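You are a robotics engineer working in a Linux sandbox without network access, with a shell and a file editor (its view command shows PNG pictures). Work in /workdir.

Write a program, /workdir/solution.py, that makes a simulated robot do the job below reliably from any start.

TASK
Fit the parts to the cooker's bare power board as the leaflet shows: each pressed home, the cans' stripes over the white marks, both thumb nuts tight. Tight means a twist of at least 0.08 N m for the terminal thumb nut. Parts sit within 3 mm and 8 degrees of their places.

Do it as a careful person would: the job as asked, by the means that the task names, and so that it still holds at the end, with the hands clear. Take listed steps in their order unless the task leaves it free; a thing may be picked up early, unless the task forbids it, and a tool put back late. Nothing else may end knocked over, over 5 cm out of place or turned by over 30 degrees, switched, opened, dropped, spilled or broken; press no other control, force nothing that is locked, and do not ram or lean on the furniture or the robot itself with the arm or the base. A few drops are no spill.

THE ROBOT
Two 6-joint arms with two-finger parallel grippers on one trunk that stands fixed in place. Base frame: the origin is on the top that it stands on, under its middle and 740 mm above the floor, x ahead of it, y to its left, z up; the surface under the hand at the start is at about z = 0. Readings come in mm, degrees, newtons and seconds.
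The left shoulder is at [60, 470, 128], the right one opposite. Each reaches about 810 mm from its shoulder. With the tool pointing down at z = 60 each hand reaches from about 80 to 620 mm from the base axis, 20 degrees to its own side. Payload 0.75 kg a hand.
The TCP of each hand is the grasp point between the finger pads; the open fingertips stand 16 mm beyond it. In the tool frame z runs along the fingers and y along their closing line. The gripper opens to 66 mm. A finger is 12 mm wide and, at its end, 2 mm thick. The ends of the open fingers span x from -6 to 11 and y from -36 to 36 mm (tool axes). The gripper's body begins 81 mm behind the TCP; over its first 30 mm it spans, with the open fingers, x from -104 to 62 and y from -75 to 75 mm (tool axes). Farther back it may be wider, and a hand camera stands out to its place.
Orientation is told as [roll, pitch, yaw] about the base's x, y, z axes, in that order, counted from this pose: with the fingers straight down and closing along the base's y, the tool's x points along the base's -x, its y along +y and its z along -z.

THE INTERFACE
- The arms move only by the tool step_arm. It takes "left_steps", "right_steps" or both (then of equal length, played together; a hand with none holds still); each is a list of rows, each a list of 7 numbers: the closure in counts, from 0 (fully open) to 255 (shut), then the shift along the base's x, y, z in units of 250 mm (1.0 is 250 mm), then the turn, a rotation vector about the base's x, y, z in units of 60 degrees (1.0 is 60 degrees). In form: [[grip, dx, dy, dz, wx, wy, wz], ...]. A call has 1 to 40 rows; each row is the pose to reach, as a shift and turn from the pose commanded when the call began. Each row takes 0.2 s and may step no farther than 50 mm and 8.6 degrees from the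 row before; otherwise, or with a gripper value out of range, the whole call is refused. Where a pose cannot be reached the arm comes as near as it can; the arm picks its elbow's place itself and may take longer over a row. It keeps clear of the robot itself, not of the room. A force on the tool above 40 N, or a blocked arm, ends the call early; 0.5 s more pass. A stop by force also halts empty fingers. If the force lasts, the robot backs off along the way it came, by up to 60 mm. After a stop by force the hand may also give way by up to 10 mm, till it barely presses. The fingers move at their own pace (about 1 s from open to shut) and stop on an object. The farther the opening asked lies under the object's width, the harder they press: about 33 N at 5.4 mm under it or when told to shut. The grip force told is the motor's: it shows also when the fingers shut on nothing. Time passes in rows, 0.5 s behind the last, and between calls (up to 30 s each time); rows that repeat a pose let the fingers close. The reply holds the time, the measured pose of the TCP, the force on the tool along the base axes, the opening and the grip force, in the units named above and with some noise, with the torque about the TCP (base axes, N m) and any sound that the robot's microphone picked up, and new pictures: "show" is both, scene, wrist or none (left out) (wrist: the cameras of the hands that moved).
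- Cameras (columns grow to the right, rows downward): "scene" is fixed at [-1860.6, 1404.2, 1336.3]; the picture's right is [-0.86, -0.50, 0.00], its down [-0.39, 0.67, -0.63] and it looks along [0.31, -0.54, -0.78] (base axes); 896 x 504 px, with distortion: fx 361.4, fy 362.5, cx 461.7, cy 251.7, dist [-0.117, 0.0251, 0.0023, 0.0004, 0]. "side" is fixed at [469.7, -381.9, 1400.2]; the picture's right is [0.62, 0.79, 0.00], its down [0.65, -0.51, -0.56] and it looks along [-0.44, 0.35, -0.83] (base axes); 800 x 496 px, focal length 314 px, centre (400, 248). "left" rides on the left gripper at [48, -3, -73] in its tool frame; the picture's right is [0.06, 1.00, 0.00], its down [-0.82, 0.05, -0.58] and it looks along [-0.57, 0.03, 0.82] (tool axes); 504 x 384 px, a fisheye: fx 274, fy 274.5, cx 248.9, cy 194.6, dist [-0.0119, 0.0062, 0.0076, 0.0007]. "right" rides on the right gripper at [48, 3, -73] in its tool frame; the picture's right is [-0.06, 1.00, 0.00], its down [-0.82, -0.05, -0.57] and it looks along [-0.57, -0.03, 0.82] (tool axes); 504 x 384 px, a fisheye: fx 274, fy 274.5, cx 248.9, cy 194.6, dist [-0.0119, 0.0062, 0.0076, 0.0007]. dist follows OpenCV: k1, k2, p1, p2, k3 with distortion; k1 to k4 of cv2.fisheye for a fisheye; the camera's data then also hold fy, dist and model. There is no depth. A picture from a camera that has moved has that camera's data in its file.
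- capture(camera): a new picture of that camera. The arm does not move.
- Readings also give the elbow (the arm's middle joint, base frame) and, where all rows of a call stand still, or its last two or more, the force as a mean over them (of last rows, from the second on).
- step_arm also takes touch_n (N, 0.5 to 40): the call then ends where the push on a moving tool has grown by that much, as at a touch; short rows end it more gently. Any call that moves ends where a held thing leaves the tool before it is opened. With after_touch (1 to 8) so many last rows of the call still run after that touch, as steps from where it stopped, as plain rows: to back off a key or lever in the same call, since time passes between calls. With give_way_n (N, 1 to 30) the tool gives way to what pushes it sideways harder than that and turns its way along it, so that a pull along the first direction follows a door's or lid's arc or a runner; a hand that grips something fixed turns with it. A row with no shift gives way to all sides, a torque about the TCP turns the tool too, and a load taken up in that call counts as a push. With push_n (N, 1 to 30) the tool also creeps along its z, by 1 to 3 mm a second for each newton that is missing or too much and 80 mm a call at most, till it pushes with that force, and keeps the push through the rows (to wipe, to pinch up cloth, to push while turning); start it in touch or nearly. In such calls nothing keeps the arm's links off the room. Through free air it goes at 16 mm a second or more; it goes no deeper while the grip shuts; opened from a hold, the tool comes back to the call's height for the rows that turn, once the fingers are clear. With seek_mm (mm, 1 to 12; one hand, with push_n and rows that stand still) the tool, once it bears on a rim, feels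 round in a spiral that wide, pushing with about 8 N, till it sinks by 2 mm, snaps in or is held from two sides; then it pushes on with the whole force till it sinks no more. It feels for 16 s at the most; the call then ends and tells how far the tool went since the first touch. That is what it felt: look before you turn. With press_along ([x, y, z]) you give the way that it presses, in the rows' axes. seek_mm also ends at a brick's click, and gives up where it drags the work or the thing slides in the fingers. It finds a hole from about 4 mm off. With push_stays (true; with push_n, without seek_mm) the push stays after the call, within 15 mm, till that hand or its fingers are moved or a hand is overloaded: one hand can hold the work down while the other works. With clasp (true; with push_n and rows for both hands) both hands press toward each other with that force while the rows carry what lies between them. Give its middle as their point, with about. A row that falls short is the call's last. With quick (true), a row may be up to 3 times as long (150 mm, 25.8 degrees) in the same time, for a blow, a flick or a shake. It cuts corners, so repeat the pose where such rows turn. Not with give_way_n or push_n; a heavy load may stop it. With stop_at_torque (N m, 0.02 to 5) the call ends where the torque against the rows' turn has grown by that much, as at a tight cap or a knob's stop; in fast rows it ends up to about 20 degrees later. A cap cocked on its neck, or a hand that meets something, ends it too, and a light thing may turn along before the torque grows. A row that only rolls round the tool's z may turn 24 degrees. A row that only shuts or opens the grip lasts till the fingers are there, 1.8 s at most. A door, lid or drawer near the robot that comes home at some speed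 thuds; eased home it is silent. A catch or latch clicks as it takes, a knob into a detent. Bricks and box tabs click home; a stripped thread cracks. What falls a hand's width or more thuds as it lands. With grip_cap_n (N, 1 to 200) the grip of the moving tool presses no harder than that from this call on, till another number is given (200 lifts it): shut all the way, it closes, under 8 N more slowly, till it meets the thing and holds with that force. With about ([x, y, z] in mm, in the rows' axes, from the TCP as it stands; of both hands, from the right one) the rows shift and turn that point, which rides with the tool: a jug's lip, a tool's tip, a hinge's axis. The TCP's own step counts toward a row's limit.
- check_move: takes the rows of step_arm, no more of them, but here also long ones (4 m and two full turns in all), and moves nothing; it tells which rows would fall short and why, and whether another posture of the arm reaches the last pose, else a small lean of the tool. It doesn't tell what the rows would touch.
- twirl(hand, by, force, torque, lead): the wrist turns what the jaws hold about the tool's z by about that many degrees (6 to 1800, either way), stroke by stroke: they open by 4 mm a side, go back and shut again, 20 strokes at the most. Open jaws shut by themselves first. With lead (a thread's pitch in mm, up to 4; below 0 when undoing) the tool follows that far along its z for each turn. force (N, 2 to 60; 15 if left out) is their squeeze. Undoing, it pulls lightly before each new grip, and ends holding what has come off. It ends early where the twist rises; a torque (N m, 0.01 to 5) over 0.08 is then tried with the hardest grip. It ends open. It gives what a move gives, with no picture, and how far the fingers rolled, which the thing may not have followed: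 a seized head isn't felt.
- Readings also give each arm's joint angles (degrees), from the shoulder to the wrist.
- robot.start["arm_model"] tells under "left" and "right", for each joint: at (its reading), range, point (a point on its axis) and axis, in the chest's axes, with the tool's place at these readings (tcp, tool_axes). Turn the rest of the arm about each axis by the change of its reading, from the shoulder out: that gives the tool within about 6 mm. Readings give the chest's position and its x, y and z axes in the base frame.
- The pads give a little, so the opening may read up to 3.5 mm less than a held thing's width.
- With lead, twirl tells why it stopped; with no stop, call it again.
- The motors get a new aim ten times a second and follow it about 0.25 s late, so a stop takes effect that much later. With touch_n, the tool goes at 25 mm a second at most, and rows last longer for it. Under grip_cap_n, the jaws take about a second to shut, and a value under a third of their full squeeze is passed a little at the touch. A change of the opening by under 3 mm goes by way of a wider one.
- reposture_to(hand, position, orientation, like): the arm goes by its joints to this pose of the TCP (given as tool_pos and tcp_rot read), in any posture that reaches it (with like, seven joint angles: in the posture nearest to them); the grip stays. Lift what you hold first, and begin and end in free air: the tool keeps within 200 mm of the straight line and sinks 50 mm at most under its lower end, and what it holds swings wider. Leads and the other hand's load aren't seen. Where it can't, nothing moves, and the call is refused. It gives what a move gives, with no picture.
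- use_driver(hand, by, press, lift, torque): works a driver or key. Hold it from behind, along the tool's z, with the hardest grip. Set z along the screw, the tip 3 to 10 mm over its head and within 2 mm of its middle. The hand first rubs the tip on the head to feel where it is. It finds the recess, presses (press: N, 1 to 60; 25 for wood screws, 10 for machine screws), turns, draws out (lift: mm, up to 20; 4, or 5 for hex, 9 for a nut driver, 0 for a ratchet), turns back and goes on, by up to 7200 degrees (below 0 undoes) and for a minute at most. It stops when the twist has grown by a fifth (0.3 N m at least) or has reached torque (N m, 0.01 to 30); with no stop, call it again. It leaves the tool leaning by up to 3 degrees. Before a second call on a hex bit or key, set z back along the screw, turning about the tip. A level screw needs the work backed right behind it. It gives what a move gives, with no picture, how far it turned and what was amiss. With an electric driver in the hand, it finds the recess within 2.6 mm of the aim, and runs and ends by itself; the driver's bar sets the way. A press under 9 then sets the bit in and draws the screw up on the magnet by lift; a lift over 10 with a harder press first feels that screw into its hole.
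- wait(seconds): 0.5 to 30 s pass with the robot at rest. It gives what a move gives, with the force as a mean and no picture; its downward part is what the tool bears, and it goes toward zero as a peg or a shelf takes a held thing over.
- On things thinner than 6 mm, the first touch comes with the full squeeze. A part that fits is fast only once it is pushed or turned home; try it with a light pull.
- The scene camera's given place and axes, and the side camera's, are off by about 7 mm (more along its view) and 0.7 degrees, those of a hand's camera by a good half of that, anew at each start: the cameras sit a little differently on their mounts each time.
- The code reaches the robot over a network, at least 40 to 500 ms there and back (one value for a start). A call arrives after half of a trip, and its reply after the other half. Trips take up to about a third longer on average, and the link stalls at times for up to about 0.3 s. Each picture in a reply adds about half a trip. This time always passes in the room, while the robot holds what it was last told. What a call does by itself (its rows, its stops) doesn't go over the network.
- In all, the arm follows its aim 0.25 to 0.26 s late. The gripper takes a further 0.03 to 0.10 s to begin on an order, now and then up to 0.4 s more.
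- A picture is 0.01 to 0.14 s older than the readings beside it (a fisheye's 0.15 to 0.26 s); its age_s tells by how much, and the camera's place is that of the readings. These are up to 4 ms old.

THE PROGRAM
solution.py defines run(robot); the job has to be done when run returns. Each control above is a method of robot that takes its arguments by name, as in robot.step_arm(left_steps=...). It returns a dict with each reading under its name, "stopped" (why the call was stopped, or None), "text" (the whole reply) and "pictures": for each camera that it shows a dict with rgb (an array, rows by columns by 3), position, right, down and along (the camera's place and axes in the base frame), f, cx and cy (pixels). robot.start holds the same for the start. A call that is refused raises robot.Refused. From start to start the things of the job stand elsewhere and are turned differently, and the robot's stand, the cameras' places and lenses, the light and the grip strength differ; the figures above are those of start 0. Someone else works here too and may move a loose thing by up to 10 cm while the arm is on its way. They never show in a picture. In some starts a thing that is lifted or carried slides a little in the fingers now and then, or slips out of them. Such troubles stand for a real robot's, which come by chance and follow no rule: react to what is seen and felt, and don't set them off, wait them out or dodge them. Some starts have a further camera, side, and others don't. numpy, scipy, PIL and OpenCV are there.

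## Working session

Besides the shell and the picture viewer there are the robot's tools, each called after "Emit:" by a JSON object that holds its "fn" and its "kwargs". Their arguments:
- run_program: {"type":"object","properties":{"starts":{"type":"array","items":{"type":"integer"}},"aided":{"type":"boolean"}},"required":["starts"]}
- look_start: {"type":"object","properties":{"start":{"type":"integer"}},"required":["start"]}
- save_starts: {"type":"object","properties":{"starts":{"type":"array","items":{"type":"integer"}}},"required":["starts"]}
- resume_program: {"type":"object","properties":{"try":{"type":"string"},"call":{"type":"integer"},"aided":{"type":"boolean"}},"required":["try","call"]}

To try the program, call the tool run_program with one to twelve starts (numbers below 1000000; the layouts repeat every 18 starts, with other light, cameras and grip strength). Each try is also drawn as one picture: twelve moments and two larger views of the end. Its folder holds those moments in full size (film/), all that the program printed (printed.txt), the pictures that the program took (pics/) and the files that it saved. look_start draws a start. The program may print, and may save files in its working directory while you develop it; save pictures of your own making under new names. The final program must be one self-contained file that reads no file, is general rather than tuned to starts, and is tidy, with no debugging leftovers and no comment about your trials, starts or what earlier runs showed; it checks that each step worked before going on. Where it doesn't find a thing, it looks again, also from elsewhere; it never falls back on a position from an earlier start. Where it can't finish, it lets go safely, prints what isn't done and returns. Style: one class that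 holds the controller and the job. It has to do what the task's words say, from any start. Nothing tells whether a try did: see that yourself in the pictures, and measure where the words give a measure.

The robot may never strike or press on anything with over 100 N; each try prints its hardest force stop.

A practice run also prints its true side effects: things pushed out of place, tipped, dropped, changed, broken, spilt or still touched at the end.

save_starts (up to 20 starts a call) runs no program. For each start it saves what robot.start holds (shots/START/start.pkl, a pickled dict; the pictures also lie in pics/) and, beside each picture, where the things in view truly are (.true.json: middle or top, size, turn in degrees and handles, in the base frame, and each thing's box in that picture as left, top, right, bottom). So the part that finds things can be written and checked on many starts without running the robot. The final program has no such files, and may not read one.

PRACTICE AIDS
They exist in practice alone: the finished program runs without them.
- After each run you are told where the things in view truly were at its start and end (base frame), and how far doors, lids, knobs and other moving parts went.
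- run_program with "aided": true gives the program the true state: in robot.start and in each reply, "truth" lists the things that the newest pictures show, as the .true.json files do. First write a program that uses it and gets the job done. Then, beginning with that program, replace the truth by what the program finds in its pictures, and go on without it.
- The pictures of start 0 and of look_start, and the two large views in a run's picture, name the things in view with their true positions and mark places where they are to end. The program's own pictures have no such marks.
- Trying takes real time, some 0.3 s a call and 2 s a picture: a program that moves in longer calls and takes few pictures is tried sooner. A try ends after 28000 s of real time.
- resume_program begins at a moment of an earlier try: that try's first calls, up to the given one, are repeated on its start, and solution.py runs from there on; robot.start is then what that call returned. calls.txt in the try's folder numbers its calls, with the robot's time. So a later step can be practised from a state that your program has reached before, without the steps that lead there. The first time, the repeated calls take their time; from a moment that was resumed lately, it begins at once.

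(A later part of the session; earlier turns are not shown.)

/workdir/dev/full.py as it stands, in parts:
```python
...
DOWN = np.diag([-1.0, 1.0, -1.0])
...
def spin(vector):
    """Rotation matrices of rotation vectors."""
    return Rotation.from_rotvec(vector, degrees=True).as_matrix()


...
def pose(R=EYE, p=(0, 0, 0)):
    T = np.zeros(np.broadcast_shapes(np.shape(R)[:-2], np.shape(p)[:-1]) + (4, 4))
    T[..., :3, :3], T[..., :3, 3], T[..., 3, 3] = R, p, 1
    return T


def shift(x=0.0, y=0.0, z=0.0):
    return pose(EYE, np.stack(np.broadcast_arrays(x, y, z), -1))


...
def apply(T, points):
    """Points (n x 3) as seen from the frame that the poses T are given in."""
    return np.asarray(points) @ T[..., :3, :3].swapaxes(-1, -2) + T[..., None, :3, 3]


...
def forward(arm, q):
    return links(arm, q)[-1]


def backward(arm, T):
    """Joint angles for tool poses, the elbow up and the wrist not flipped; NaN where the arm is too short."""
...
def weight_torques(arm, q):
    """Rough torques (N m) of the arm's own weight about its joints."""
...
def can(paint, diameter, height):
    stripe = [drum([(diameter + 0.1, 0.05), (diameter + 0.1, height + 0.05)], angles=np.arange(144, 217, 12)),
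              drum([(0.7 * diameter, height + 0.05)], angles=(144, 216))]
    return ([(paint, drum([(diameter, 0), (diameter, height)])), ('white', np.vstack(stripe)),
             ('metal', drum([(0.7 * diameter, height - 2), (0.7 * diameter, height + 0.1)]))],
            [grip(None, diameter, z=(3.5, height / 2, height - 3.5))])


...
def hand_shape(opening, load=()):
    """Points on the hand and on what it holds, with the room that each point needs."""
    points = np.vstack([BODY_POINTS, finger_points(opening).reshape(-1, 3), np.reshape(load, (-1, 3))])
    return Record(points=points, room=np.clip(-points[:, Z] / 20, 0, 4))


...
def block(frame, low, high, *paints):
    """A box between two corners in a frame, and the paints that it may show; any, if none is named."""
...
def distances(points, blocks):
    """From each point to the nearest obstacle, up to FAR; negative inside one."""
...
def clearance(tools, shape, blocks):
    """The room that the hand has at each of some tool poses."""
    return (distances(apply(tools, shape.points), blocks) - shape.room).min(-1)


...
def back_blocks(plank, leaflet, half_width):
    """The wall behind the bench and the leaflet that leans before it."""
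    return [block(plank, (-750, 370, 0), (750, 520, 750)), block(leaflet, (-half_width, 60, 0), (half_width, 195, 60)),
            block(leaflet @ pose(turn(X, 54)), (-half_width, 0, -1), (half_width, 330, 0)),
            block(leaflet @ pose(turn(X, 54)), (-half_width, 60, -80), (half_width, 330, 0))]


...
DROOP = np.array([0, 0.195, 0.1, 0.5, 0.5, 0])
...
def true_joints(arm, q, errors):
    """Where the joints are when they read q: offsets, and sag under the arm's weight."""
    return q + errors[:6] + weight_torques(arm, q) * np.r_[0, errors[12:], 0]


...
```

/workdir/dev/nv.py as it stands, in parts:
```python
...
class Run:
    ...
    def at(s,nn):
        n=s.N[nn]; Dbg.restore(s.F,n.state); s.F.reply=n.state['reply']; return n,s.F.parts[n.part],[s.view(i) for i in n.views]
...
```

```bash
cd /workdir/dev; cat > t_path.py <<'E'
from nv import *
def paths(R):
    """commanded tool poses of each call, shifted by the droop"""
    F=R.F; cmd={}
    for i,c in enumerate(R.C):
        if not c: continue
        if c[0]=='reposture_to':
            cmd[c[1]['hand']]=pose(Rotation.from_euler('xyz',c[1]['orientation'],degrees=True).as_matrix()@DOWN,c[1]['position']); continue
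        h=[k for k in c[1] if 'steps' in k][0][:-6]; r=np.array(c[1][h+'_steps']); T=cmd[h]
        P=pose(spin(r[:,4:]*60)@T[:3,:3],T[:3,3]+r[:,1:4]*250); cmd[h]=P[-1]; arm=F.arms[h=='right']
        q=backward(arm,np.vstack([[T],P])); q=true_joints(arm,q+DROOP*weight_torques(arm,q),arm.errors)
        yield i,arm,q,c[2][h+'_opening']
if __name__=='__main__':
    R=Run('26:73'); n,part,_=R.at(17); F=R.F; can=F.parts[13]; B=[block(shift(1.5,4,0)@can.pose,*can.bounds)]; Lf=back_blocks(F.plank,F.leaflet,212)[1:]
    for i,arm,q,op in paths(R):
        if 57<=i<=60: print(i,clearance(forward(arm,q),hand_shape(op),B).round()[:14], forward(arm,q)[:8,2,3].round())
        if len(q)>5:
            T=forward(arm,q)
            if T[:,0,3].max()>380:
                d=distances(apply(T,hand_shape(op).points),Lf)
                if d.min()<20: k=np.unravel_index(d.argmin(),d.shape); print('leaf #%d'%i,arm.name,round(d.min()),k[0],len(q),hand_shape(op).points[k[1]].round(),apply(T[k[0]],hand_shape(op).points)[k[1]].round())
E
python3 t_path.py; for v in 46 388 447 640 753; do grep -B1 "^  view $v " ../runs/026_start73/log.txt | head -1 | cut -c1-170; done
```

```text
leaf #54 right 17 0 9 [-104.  -28.  -90.] [ 480. -129.  104.]
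57 [26. 26. 26. 26. 26. 26. 26. 26. 26. 26. 26. 26. 26. 16.] [ 57.  95. 133. 126. 118. 110. 103.  95.]
58 [15. 26. 26. 26. 26. 26. 26. 26. 24. 24. 24. 24. 22.] [ 45.  74. 103.  98.  89.  81.  76.  72.]
59 [22. 25. 26. 24. 21. 26. 26. 26. 26. 23. 23. 23. 26.] [66. 63. 61. 59. 59. 62. 67. 76.]
60 [26. 26. 26. 26. 26. 26. 26. 26. 26. 26. 26. 26. 26.] [38. 83. 79. 72. 69. 70. 77. 88.]
leaf #72 right 12 10 14 [  8. -34.  16.] [503. -13. 124.]
leaf #73 right 18 0 10 [  8. -34.  16.] [502. -14. 133.]
leaf #74 right 14 8 12 [ -2. -34.  16.] [430. -32.  28.]
leaf #75 right 19 0 17 [ -2. -34.  16.] [431. -30.  38.]
leaf #82 left 12 10 14 [-18.  53. -20.] [447.  75.  46.]
leaf #83 left 13 12 16 [-2. 34. 16.] [421. 190.  11.]
leaf #84 left 13 7 11 [ 19.  53. -20.] [468. 145.  77.]
leaf #85 left 17 0 13 [12. 40.  5.] [452. 144.  61.]
leaf #1131 right 6 13 17 [-104.    9.  -90.] [ 530. -133.  141.]
leaf #1132 right -8 13 15 [-104.   28.  -90.] [ 519. -118.  110.]
leaf #1134 right -8 0 13 [-104.   28.  -90.] [ 519. -118.  116.]
leaf #1135 right 9 0 12 [-104.    9.  -90.] [ 532. -133.  157.]
leaf #1592 left 18 8 12 [ 35.  75. -78.] [502. 150. 132.]
leaf #1772 left 14 7 11 [-2. 10. 16.] [463. 276.  69.]
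leaf #1773 left 18 0 6 [-2. 10. 16.] [462. 277.  75.]
leaf #1774 left 11 3 7 [-2. 10. 16.] [472. 300.  74.]
leaf #1775 left 15 0 13 [-2. 10. 16.] [471. 300.  80.]
leaf #1795 left 18 12 16 [-10.  10.  -2.] [489. 316.  79.]
leaf #1796 left 18 0 18 [-7. 10.  5.] [488. 316.  79.]
leaf #1814 left 14 7 11 [-2. 10. 16.] [464. 277.  71.]
leaf #1815 left 13 11 12 [-18. -29. -20.] [486. 302.  97.]
leaf #1816 left 11 7 11 [-2. 10. 16.] [473. 301.  76.]
leaf #1817 left 15 0 9 [-2. 10. 16.] [472. 301.  82.]
leaf #1839 left 11 7 11 [-38.  75. -78.] [544. 185. 177.]
leaf #1840 left 16 0 10 [-38.  75. -78.] [543. 187. 185.]
leaf #1841 left 18 10 14 [-10.  10.  -2.] [488. 316.  81.]
leaf #1842 left 18 0 18 [-4.  9. 11.] [486. 316.  74.]
leaf #1860 left 13 7 11 [-2. 10. 16.] [467. 278.  72.]
leaf #1861 left 17 0 6 [-2. 10. 16.] [466. 280.  78.]
leaf #1862 left 10 3 7 [-2. 10. 16.] [475. 302.  77.]
leaf #1863 left 14 0 13 [-2. 10. 16.] [474. 302.  83.]
leaf #1899 left 15 7 11 [-2. 10. 16.] [463. 277.  70.]
leaf #1900 left 9 10 14 [-18. -29. -20.] [484. 301.  88.]
leaf #1901 left 11 7 11 [-2. 10. 16.] [471. 300.  75.]
leaf #1902 left 16 0 9 [-2. 10. 16.] [471. 300.  81.]
leaf #1926 left 19 12 16 [-10.  10.  -2.] [489. 316.  81.]
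leaf #1927 left 19 0 18 [-7. 10.  5.] [489. 316.  81.]
leaf #1945 left 12 7 11 [-2. 10. 16.] [465. 276.  69.]
leaf #1946 left 17 0 8 [-2. 10. 16.] [464. 278.  74.]
leaf #1947 left 9 3 7 [-2. 10. 16.] [474. 300.  74.]
leaf #1948 left 13 0 13 [-2. 10. 16.] [473. 300.  80.]
leaf #1966 left 8 5 9 [ -2. -10.  16.] [511. 240. 124.]
leaf #1967 left 13 0 10 [ -2. -10.  16.] [509. 242. 130.]
leaf #1968 left 18 14 18 [-10.  10.  -2.] [488. 316.  82.]
leaf #1969 left 18 5 9 [-2. 10. 16.] [469. 316.  56.]
leaf #1970 left 19 0 11 [-2. 10. 16.] [470. 317.  63.]
leaf #1971 left 20 17 21 [ -2. -10.  16.] [446. 278.  55.]
  #54 176s r look_at/close_views/travel [400.3, -281.5, 60.2] [-0.2, 23.3, 40.2] F [5.6, 3.6, 0.1] op 66.0 0.1 quick=True 
  #768 1735s r look_at/close_views/travel [58.8, -14.3, 81.0] [24.4, -21.5, 86.4] F [0.9, 7.3, 1.3] op 15.1 0.0 quick=True 
  #1136 2372s r look_at/close_views/travel [137.1, -173.5, 82.0] [24.1, -21.4, 70.2] F [-1.0, 0.1, -0.1] op 22.2 0.1 quick=True 
  #1840 3869s l look_at/close_views/travel [436.1, 313.7, 77.1] [29.9, 11.4, -74.7] F [4.9, -3.8, 0.7] op 18.0 0.1 quick=True 
  #1966 4201s l look_at/close_views/travel [496.6, 255.9, 143.6] [-16.2, -9.3, 38.4] F [4.8, -2.8, 2.5] op 17.8 0.0 quick=True 
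```

```bash
cd /workdir; wc src/*.py; cat src/60_handling.py
```

```text
    16    107    604 src/00_head.py
   177    916   6638 src/10_geometry.py
   162   1359  10398 src/20_kit.py
   109    785   5689 src/25_hand.py
   146   1003   7488 src/30_board.py
   305   2177  16726 src/35_parts.py
   122    873   6462 src/40_grasps.py
   403   2615  22370 src/50_control.py
   139    980   8310 src/55_search.py
   104    861   7069 src/58_plan.py
   285   1894  16482 src/60_handling.py
   129    586   5742 src/70_job.py
  2097  14156 113978 total
    # ---- holding parts

    def take(self, arm, part, grasp):
        """Closes the fingers on a part that lies between them."""
        off = inverse(part.pose @ grasp.pose) @ self.tool(arm)
        opening = self.set_opening(arm, 0)
        self.note('take', part, off=off[:3, 3], opening=opening, width=grasp.width)
        if not max(grasp.width - 4, 1.5) < opening < grasp.width + 1:
            return False
        if part.holder:
            part.holder.held = None
        arm.held, part.holder, part.width, part.faintest = part, arm, grasp.width, STILL_THERE
        part.in_hand = inverse(grasp.pose @ shift(off[X, 3], 0, off[Z, 3]))
        return True

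    def let_go(self, arm):
        """Notes that the arm's part is now on its own."""
        part = arm.held
        arm.held, part.holder, part.pose = None, None, self.tool(arm) @ part.in_hand
        return part

    def check_hold(self, arm):
        if arm.held and self.read(arm, 'opening') < 1.5:
            part = self.let_go(arm)
            part.pose[Z, 3] = self.ground(part.pose[None, :3, 3])[0, Z]
            raise RuntimeError(f'the {part.kind.name} left the fingers')

    def hold_of(self, part):
        """The grasp in which a part is held now, as a set of one."""
        return np.rec.fromrecords([(inverse(part.in_hand), part.width, False, 0)], GRASP)

    def feel(self, part, view, twist=0):
        """Corrects how a part lies in the fingers from their own camera, and notes whether it seems to have slid."""
        kind, tool = part.kind, view.pose @ inverse(view.mount)
        T = tool @ part.in_hand
        patches = [patch_of(view, middle_of(kind, T), kind.radius + 20, self.obstacles(view.arm))]
        doubt = (doubt_of((1.2, 1.5, 0.05), 0, patches[0].axes) + doubt_of(0, (0.5, 1, 1) if kind.faint else (1, 3, 2), tool)
                 + doubt_of(0, (0, 0, twist), T))
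        fits = [refine(patches, kind, tool @ slip @ part.in_hand, doubt) for slip in SLIPS]
        scores, shares = np.array([likeness(patches, kind, fit) for fit in fits]).T
        best = np.argmax(np.where((scores > scores[0] + 5 + 0.1 * abs(scores[0])) & (shares > shares[0] + 0.05), scores, -np.inf))
        moved, turned = gap(kind, fits[best], T)
        self.note('feel', part, fits[best], [view], T, best=best, score=scores[best], share=shares[best])
        part.slid = moved > 2.2 or turned > 6 + twist or shares[best] < part.faintest
        part.in_hand, part.faintest = inverse(tool) @ fits[best], min(0.6 * shares[best], STILL_THERE)

    def close_on(self, arm, part, grasp, opening, doubt, reach=0, **options):
        """Brings the open fingers around a part, by sight, and shuts them."""
        kind, depth = part.kind, depth_of(part.kind, grasp)
        self.set_opening(arm, opening)
        self.go(arm, part.pose @ grasp.pose @ shift(z=-max(32, depth + 12)), show='wrist')
        view = self.view(arm)
        patches = [patch_of(view, middle_of(kind, part.pose), kind.radius + 15, self.obstacles(arm, part))]
        T = shifted_pose(patches, kind, part.pose, grid((reach, reach), 3) @ patches[0].axes.T, doubt)
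        share = likeness(patches, kind, T)[1]
        self.note('pregrasp', part, T, [view], part.pose, share=share, opening=opening)
        if share > STILL_THERE:
            part.pose = T
        elif not part.holder:
            raise RuntimeError(f'the {kind.name} is no longer where it was')
        part.share, tool = None, part.pose @ grasp.pose
        self.creep(arm, tool @ shift(z=-3 - depth), 0.9)
        if self.creep(arm, tool, **options) > 4 or not self.take(arm, part, grasp):
            self.withdraw(arm, opening)
            raise RuntimeError(f'the {arm.name} hand missed the {kind.name}')

    def pick(self, arm, part, grasp):
        slack = np.array([2.5, 4, 5.5, 7])
        room = self.room_to_pick(part, np.array([part.pose @ grasp.pose] * len(slack)), grasp.width + 2 * slack)
        opening = grasp.width + 2 * slack[np.argmax(np.minimum(room, slack) - 4 / slack)]
        self.park(self.other(arm))
        part.failures.append(grasp.pose)
        self.close_on(arm, part, grasp, opening, doubt_of((1.5, 1.5, 0.6), (0.5, 0.5, 2)), touch_n=25)
        tool = part.pose @ grasp.pose
        part.stuck = not (self.rock_loose(arm, part) if part.stuck else self.lift(arm, tool))
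        if part.stuck:
            self.slide(arm, tool, pace=8)
            self.let_go(arm)
            self.withdraw(arm, opening)
            raise RuntimeError(f'the {part.kind.name} sticks fast')
        self.feel(part, self.view(arm), 8 * part.kind.round)
        part.pressed = False
        part.failures.pop()

    def lift(self, arm, tool):
        """Lifts the hand from a pose.  Tells whether nothing holds it back."""
        for height, lag, options in ((16, 10, dict(pace=5, rest=False)), (45, 6, dict(pace=15, show='wrist'))):
            self.slide(arm, shift(z=height) @ tool, **options)
            if (self.tool(arm) - tool)[Z, 3] < height - lag and self.read(arm, 'wrist_force')[Z] < -14:
                return False
        return True

    def rock_loose(self, arm, part):
        """Levers a part whose pins stick in the foam to and fro over the edge of its foot.  Tells whether it came free."""
        start, foot = self.tool(arm), part.pose[:3, 3]
        lever = (foot - apply(start, [PAD])[0]) * (1, 1, 0)
        way = lever if norm(lever) > 8 else start[:3, Y] * (start[:3, Y] @ (self.nearer_foam(foot) - foot))
        angles = 45 * np.sin(np.linspace(0, 4 * np.pi, 41))
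        leans = pose(spin(np.outer(angles, unit(np.cross(EYE[Z], way)))), foot) @ shift(*-foot)
        dips = foot[Z] - apply(leans @ part.pose, part.kind.skins[1].points)[..., Z].min(1)
        tools, lifts = leans @ start, np.maximum.accumulate(dips) + np.linspace(0, 6, len(leans))
        q, rise = backward(arm, tools), 0
        clear = (within_limits(q) & (abs(q - q[0]).max(1) < 100)
                 & (clearance(shift(z=12) @ tools, hand_shape(part.width), self.obstacles(arm)) > 0))
        for tool, lift in zip(tools[clear], lifts[clear]):
            self.move(arm, [backward(arm, shift(z=min(lift, rise + 11)) @ tool)] * 5, rest=False, pace=6, swing=4)
            rise = apply(self.tool(arm) - tool, [PAD])[0, Z]
            if rise > 18:
                break
        part.sure = False
        return self.lift(arm, shift(z=rise) @ start)

    def withdraw(self, arm, opening):
        """Opens the fingers and draws them back."""
        self.set_opening(arm, opening)
        self.slide(arm, self.tool(arm) @ shift(z=-38), pace=8)

    def set_down(self, arm):
        """Lays the arm's part on a free spot of the mat."""
        part, blocks = arm.held, self.scenery()
        spots = grid((150, 380), 15, 29).reshape(-1, 3) + (300, 0, 0)
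        spots = spots[abs(norm(spots - arm.shoulder) - 380) < 120]
        room = distances(spots[:, None] + grid((45, 45), 15).reshape(-1, 3), blocks).mean(1)
        spot = spots[np.argmax(room - norm(spots - self.board[:3, 3]) / 300)]
        tool = pose(turn(Z, bearing(spot - arm.shoulder)) @ DOWN, spot * (1, 1, 0))
        tool[Z, 3] = max(apply(part.in_hand, part.kind.points)[:, Z].max(), 17)
        self.park(self.other(arm))
        self.go(arm, shift(z=35) @ tool)
        self.slide(arm, tool, pace=6)
        self.withdraw(arm, self.let_go(arm).width + 10)

    # ---- from hand to hand

    def examine(self, part, between):
        """Holds a part up to the other hand, which looks at it from around the given pose and learns how it is held."""
        kind, giver, taker = part.kind, part.holder, self.other(part.holder)
        self.park(taker)
        if not any(self.travel(giver, backward(giver, tool)) for tool in self.meetings(giver, between)[:3]):
            raise RuntimeError('the hands found no place to meet')
        self.set_opening(taker, 60)
        T, views = self.tool(giver) @ part.in_hand, []
        pivot = self.tool(giver) @ between @ shift(*PAD)
        for swing in ((28, 0, 0), (-28, 0, 0), (0, 25, 0)):
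            turns = pose(spin(np.outer((1, 0.7, 0.4, 0), swing)))
            tools = np.vstack([pivot @ turns @ shift(z=-back) for back in (55, 75, 100)])
            views.append(self.look_from(taker, tools, 8))
        views = [view for view in views if view]
        if not views:
            raise RuntimeError(f'the {taker.name} hand found no view of the {kind.name}')
        patches = [patch_of(view, middle_of(kind, T), kind.radius + 20, self.obstacles(taker, part)) for view in views]
        part.pose = held_pose(patches, part, self.tool(giver))
        self.note('examine', part, part.pose, views, T, sure=part.sure, slid=part.slid, sc=np.array(likeness(patches, kind, part.pose)) * (1, 100))
        part.in_hand = between_pads(kind, inverse(self.tool(giver)) @ part.pose, part.in_hand)
        part.sure, part.slid = True, False
        return gap(kind, part.pose, T)

    def show(self, part):
        """Lets the other camera find out how a part lies in the fingers."""
        for swing, roll in product((-110, 110, -135, 135), (90, -90, 0, 180)):
            between = shift(*PAD) @ pose(turn(Y, swing) @ turn(Z, roll)) @ shift(*-PAD)
            if len(self.meetings(part.holder, between)) > 3:
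                self.examine(part, between)
                break

    def hand_over(self, part, grasp):
        """Passes a part to the other hand, unless it turns out to lie otherwise than was thought."""
        giver, taker, width = part.holder, self.other(part.holder), part.width
        moved, turned = self.examine(part, part.in_hand @ grasp.pose)
        if moved < 7 and turned < 12:
            self.close_on(taker, part, grasp, grasp.width + 6, doubt_of(1.2, 0.7), 3)
            self.withdraw(giver, width + 6)
            self.feel(part, self.view(taker))

    # ---- fitting

    def push(self, arm, q, force, moving=True):
        """Aims at a posture so that, once there, the fingers still press down with a force.  Tells how high they stay."""
        J = jacobian(arm, q, apply(forward(arm, q), [PAD])[0])
        aim = self.rest_aim(arm, q) + FRICTION * SHOULDER * moving - COMPLIANCE * np.degrees(J[Z]) * force / 1000
        self.play(arm, [aim] * 3, pace=5)
        return apply(self.tool(arm) - forward(arm, q), [PAD])[0, Z]

    def press(self, part, arm, q, blocked=np.inf):
        """Presses a part down ever harder until it snaps in, unless it is blocked so high.  Tells how high it stays."""
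        before = len(self.sounds)
        for force in (1, 8, 13, 17, 21, 25):
            height, sounds = self.push(arm, q, force), self.sounds[before:]
            self.note('push', force=force, off=apply(self.tool(arm) - forward(arm, q), [PAD])[0], sounds=sounds, F=self.read(arm, 'wrist_force'))
            if self.stopped or sounds.rfind('snap') > sounds.rfind('pop') or height < -4 or force > 10 and height > blocked:
                break
        self.push(arm, self.joints(arm), 4, moving=False)
        part.fast |= 'snap' in self.sounds[before:]
        return height

    def hover(self, part, way, trial):
        """Holds a part just over its place, by sight, unless it has slid.  Gives the posture in which it is seated."""
        kind, arm = part.kind, part.holder
        level = 2 if kind.faint else kind.entry - 1.5
        for look in range(4):
            view, place = self.view(arm), self.places(part)[way]
            place = self.anchor(view, place[:3, 3]) @ place @ trial
            self.feel(part, view)
            entering = self.line(arm, self.joints(arm), shift(z=level) @ place @ inverse(part.in_hand))[-1]
            above = forward(arm, raised(arm, entering, kind.entry + 2.5 - level))
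            miss = ((self.tool(arm) - above) @ part.in_hand)[:3, 3]
            self.note('hover', miss=miss)
            if part.slid or norm(miss * (1, 1, 0.3)) < 0.5 + 0.2 * look:
                break
            self.creep(arm, above, 0.4)
        return raised(arm, entering, -level)

    def insert(self, part):
        """Tries once to put a part into its place.  Tells whether it went in; if not, it is still in the fingers."""
        kind, arm = part.kind, part.holder
        way = self.fitting_costs(arm, part, self.hold_of(part)).argmin()
        trials = [trial for trial in TRIALS if kind.round and kind.pins or not trial[2]]
        x, y, yaw = trials[part.misses % len(trials)]
        # The heat sink comes down a little way off the parts that it is to stand against.
        lee = EYE[Y] * (kind.name == 'heat sink')
        aside = turn(Z, bearing(part.in_hand[Y]) - 90) @ (x, y, 0) + 0.6 * lee
        self.park(self.other(arm))
        self.go(arm, self.places(part)[way] @ pose(turn(Z, yaw), 3 * lee + (0, 0, 36)) @ inverse(part.in_hand), show='wrist')
        seated = self.hover(part, way, pose(turn(Z, yaw), aside))
        if not part.slid:
            if kind.name == 'nut':
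                short = kind.entry - 3 - self.push(arm, raised(arm, seated, 3), 3)
                self.note('nut', short=short, off=apply(self.tool(arm) - forward(arm, seated), [PAD])[0])
                self.relax(arm)
            else:
                short = kind.entry - self.press(part, arm, seated, kind.entry - 2.3)
            if part.fast or (0.7 if kind.name == 'nut' else 3.8) < short < kind.entry + 4:
                self.withdraw(arm, self.let_go(arm).width + 3)
                return True
            if kind.pins and not any((x, y, yaw)):
                # The height at which the pins met the board tells how far along the line of sight the part is held.
                sight = part.in_hand[:3, 3] - arm.mount[:3, 3]
                part.in_hand = shift(*sight * np.clip(short, -3, 1) / min(self.tool(arm)[Z, :3] @ sight, -40)) @ part.in_hand
            part.misses += 1
            part.sure = part.misses < 2 or any(trials[part.misses % len(trials)])
        self.slide(arm, shift(z=25) @ self.tool(arm), pace=8)
        return False

    def press_home(self, part):
        """Presses with the shut fingertips on top of a part that stands in its place."""
        top = self.board @ part.place @ shift(*np.mean(part.kind.pins or [(0, 0)], 0), part.kind.high[Z])
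        tools = top @ pose(turn(Z, np.array([60, 90, 120, 240, 270, 300])) @ DOWN) @ shift(-PAD[X], 0, -FINGER[0, 0])
        room = room_to_grip(tools, np.zeros(len(tools)), self.scenery(part))
        costs = np.array([posture_costs(arm, tools, 30) + np.minimum(tightness(room, -9, 3), 9) for arm in self.arms])
        side, best = np.unravel_index(costs.argmin(), costs.shape)
        arm, tool = self.arms[side], tools[best]
        self.park(self.other(arm))
        self.set_opening(arm, 0)
        self.go(arm, shift(z=30) @ tool)
        self.creep(arm, forward(arm, raised(arm, backward(arm, tool), 11)))
        height = self.press(part, arm, backward(arm, tool))
        self.slide(arm, shift(z=35) @ tool, pace=10)
        self.note('pressed home', part, name=part.kind.name, height=height, sounds=self.sounds)
        part.pressed = True

    def tighten(self, part):
        """Screws down a nut that sits on its stud, stroke by stroke, until two strokes in a row meet the twist asked for."""
        arm, stops = self.nearer_arm(part.pose[:3, 3]), 0
        start, stroke = np.outer((-100, 195), ROLL * arm.sense)

        def over_stud(moved=np.eye(4)):
            spot = apply(moved @ self.board @ part.place, [(0, 0, FINGER[0, 0] + 1)])[0]
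            return np.r_[backward(arm, pose(DOWN, spot))[:5], 0] + start
        self.park(self.other(arm))
        self.set_opening(arm, 28)
        self.go(arm, shift(z=24) @ forward(arm, over_stud()))
        q = over_stud(self.anchor(self.view(arm), part.pose[:3, 3]))
        self.creep(arm, forward(arm, q), 0.4)
        for _ in range(16):
            gripped = self.set_opening(arm, 0, grip_cap_n=20) > 12
            self.play(arm, [arm.aim + stroke], swing=5 if stops else 8, stop_at_torque=TWIST)
            stopped = str(self.stopped)
            self.note('stroke', q5=self.joints(arm)[5], off=(self.tool(arm) - forward(arm, q))[:3, 3], op=self.read(arm, 'opening'), stopped=stopped[:70])
            stops = stops + 1 if 'torque' in stopped else 0
            self.set_opening(arm, 28, grip_cap_n=200)
            if stops == 2 or not gripped:
                break
            self.move(arm, [q], swing=20, quick=True)
            self.settle(arm, q, 0.5)
        self.withdraw(arm, 28)
        part.fast = stops == 2
```

```bash
cd /workdir; cat src/70_job.py
```

```text
    # ---- the job

    def bring(self, part):
        """Picks a part up, passes it on as often as needed and puts it in."""
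        if not part.holder:
            part.stuck |= self.wedged(part)
            grasps = grasps_of(part.kind)
            chain = self.plan(part, [(arm, cheapest(grasps, self.pick_costs(arm, part, grasps), 400)) for arm in self.arms])
            self.note('chain', part, chain=chain)
            if not chain:
                raise RuntimeError(f'no grasp reaches the {part.kind.name}')
            self.pick(chain.arms[0], part, chain.grasps[0])
        for _ in range(16):
            chain = self.plan(part, [(part.holder, self.hold_of(part))])
            self.note('chain', part, chain=chain)
            if chain and len(chain.arms) > 1:
                self.hand_over(part, chain.grasps[1])
            elif part.slid or not part.sure:
                self.show(part)
            elif not chain:
                break
            elif self.insert(part):
                return
        self.set_down(part.holder)

    def in_place(self, part):
        """Whether a part stands the right way round in its place, pressed home or not."""
        kind, offs = part.kind, inverse(self.places(part)) @ part.pose
        turned = tilt_of(-offs[0]) if kind.round and kind.either_way else norm(spin_vector(offs[:, :3, :3])).min()
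        self.note('misfit', part, beside=norm(offs[0, :2, 3]), above=offs[0, Z, 3], turned=turned)
        return norm(offs[0, :2, 3]) < 3 and -3 < offs[0, Z, 3] < kind.entry - 0.5 and turned < 45

    def sits_right(self, part):
        """Looks whether a part that has snapped in, or is screwed tight, sits the right way round at its place."""
        kind, places, views = part.kind, self.places(part), []
        place = part.pose = places[gap(kind, places, part.pose)[1].argmin()]
        patches = self.look_at(part, views, azimuths=(-90, 90))
        if not patches:
            raise RuntimeError(f'there is no view of the {kind.name}')
        T = refine(patches, kind, place, doubt_of(1.5, 2))
        (score, share), (moved, turned) = likeness(patches, kind, T), gap(kind, T, place)
        backwards = not kind.either_way and likeness(patches, kind, T @ pose(turn(Z, 180)))[0] > score
        self.note('sits', part, T, views, part.pose, score=score, share=share, flipped=likeness(patches, kind, T @ pose(turn(Z, 180)))[0])
        if share > STILL_THERE and moved < 3 and turned < 8 and not backwards:
            return True
        seen = self.inspect(part)
        if seen and not self.in_place(part):
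            return False
        part.pose = place
        return seen or 'pop' not in self.sounds

    def advance(self, part):
        """Takes the next step with a part."""
        if part.fast:
            part.fast = part.fitted = self.sits_right(part)
            return
        if not part.holder:
            self.find(part)
        if part.holder or part.pressed or not self.in_place(part):
            self.bring(part)
        elif part.kind.name == 'nut':
            self.tighten(part)
        else:
            self.press_home(part)

    def secure(self, part):
        """Presses on a fitted part and on those around it, until all that has popped out meanwhile has snapped in again."""
        latched = [other for other in self.parts if other.fitted and other.kind.name != 'nut']
        bare = [a for i, a in enumerate(latched) if all(norm((a.place - b.place)[:2, 3]) > 5 for b in latched[i + 1:])]
        for other in sorted(bare, key=lambda other: norm((other.place - part.place)[:2, 3]))[:4] * 2:
            if self.sounds.count('snap') - self.sounds.count('pop') >= (part.kind.name != 'nut'):
                break
            self.press_home(other)

    def fit(self, part):
        """Fits one part, trying again after setbacks.  Tells whether it sits right."""
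        self.sounds = ''
        for _ in range(12):
            try:
                if part.fitted:
                    self.secure(part)
                    break
                self.advance(part)
            except (RuntimeError, self.robot.Refused) as setback:
                print(f'Setback: {setback}.')
                self.note('TROUBLE', why=str(setback))
                self.back_off()
        return part.fitted

    def back_off(self):
        """Draws the hands back from whatever they are close to."""
        for arm in self.arms:
            shape, blocks, tool = self.shape(arm), self.obstacles(arm), self.tool(arm)
            tools = np.array([tool, tool @ shift(z=-35), shift(z=35) @ tool])
            best = np.minimum(clearance(tools, shape, blocks), 12).argmax()
            if best:
                self.slide(arm, tools[best], pace=10)

    def prepare(self):
        for arm in self.arms:
            self.resync(arm)
        for arm in self.arms:
            self.calibrate(arm)
        self.ink = learn_ink(self.sightings)
        self.take_stock([view for arm in self.arms[::-1] for view in self.survey_views(arm)])

    def finish(self, arm):
        """Lays down what the arm still holds and takes it out of the way."""
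        if arm.held:
            self.set_down(arm)
        self.park(arm)

    def run(self):
        try:
            self.prepare()
            for part in self.parts:
                if not self.fit(part):
                    break
            for arm in self.arms:
                self.finish(arm)
        except (RuntimeError, self.robot.Refused) as failure:
            print(f'Stopped: {failure}.')
        missing = [part.kind.name for part in self.parts if not part.fitted]
        print(f'Not fitted: {", ".join(missing)}.' if missing else 'All parts are fitted.')


def run(robot):
    BoardFitter(robot).run()
```

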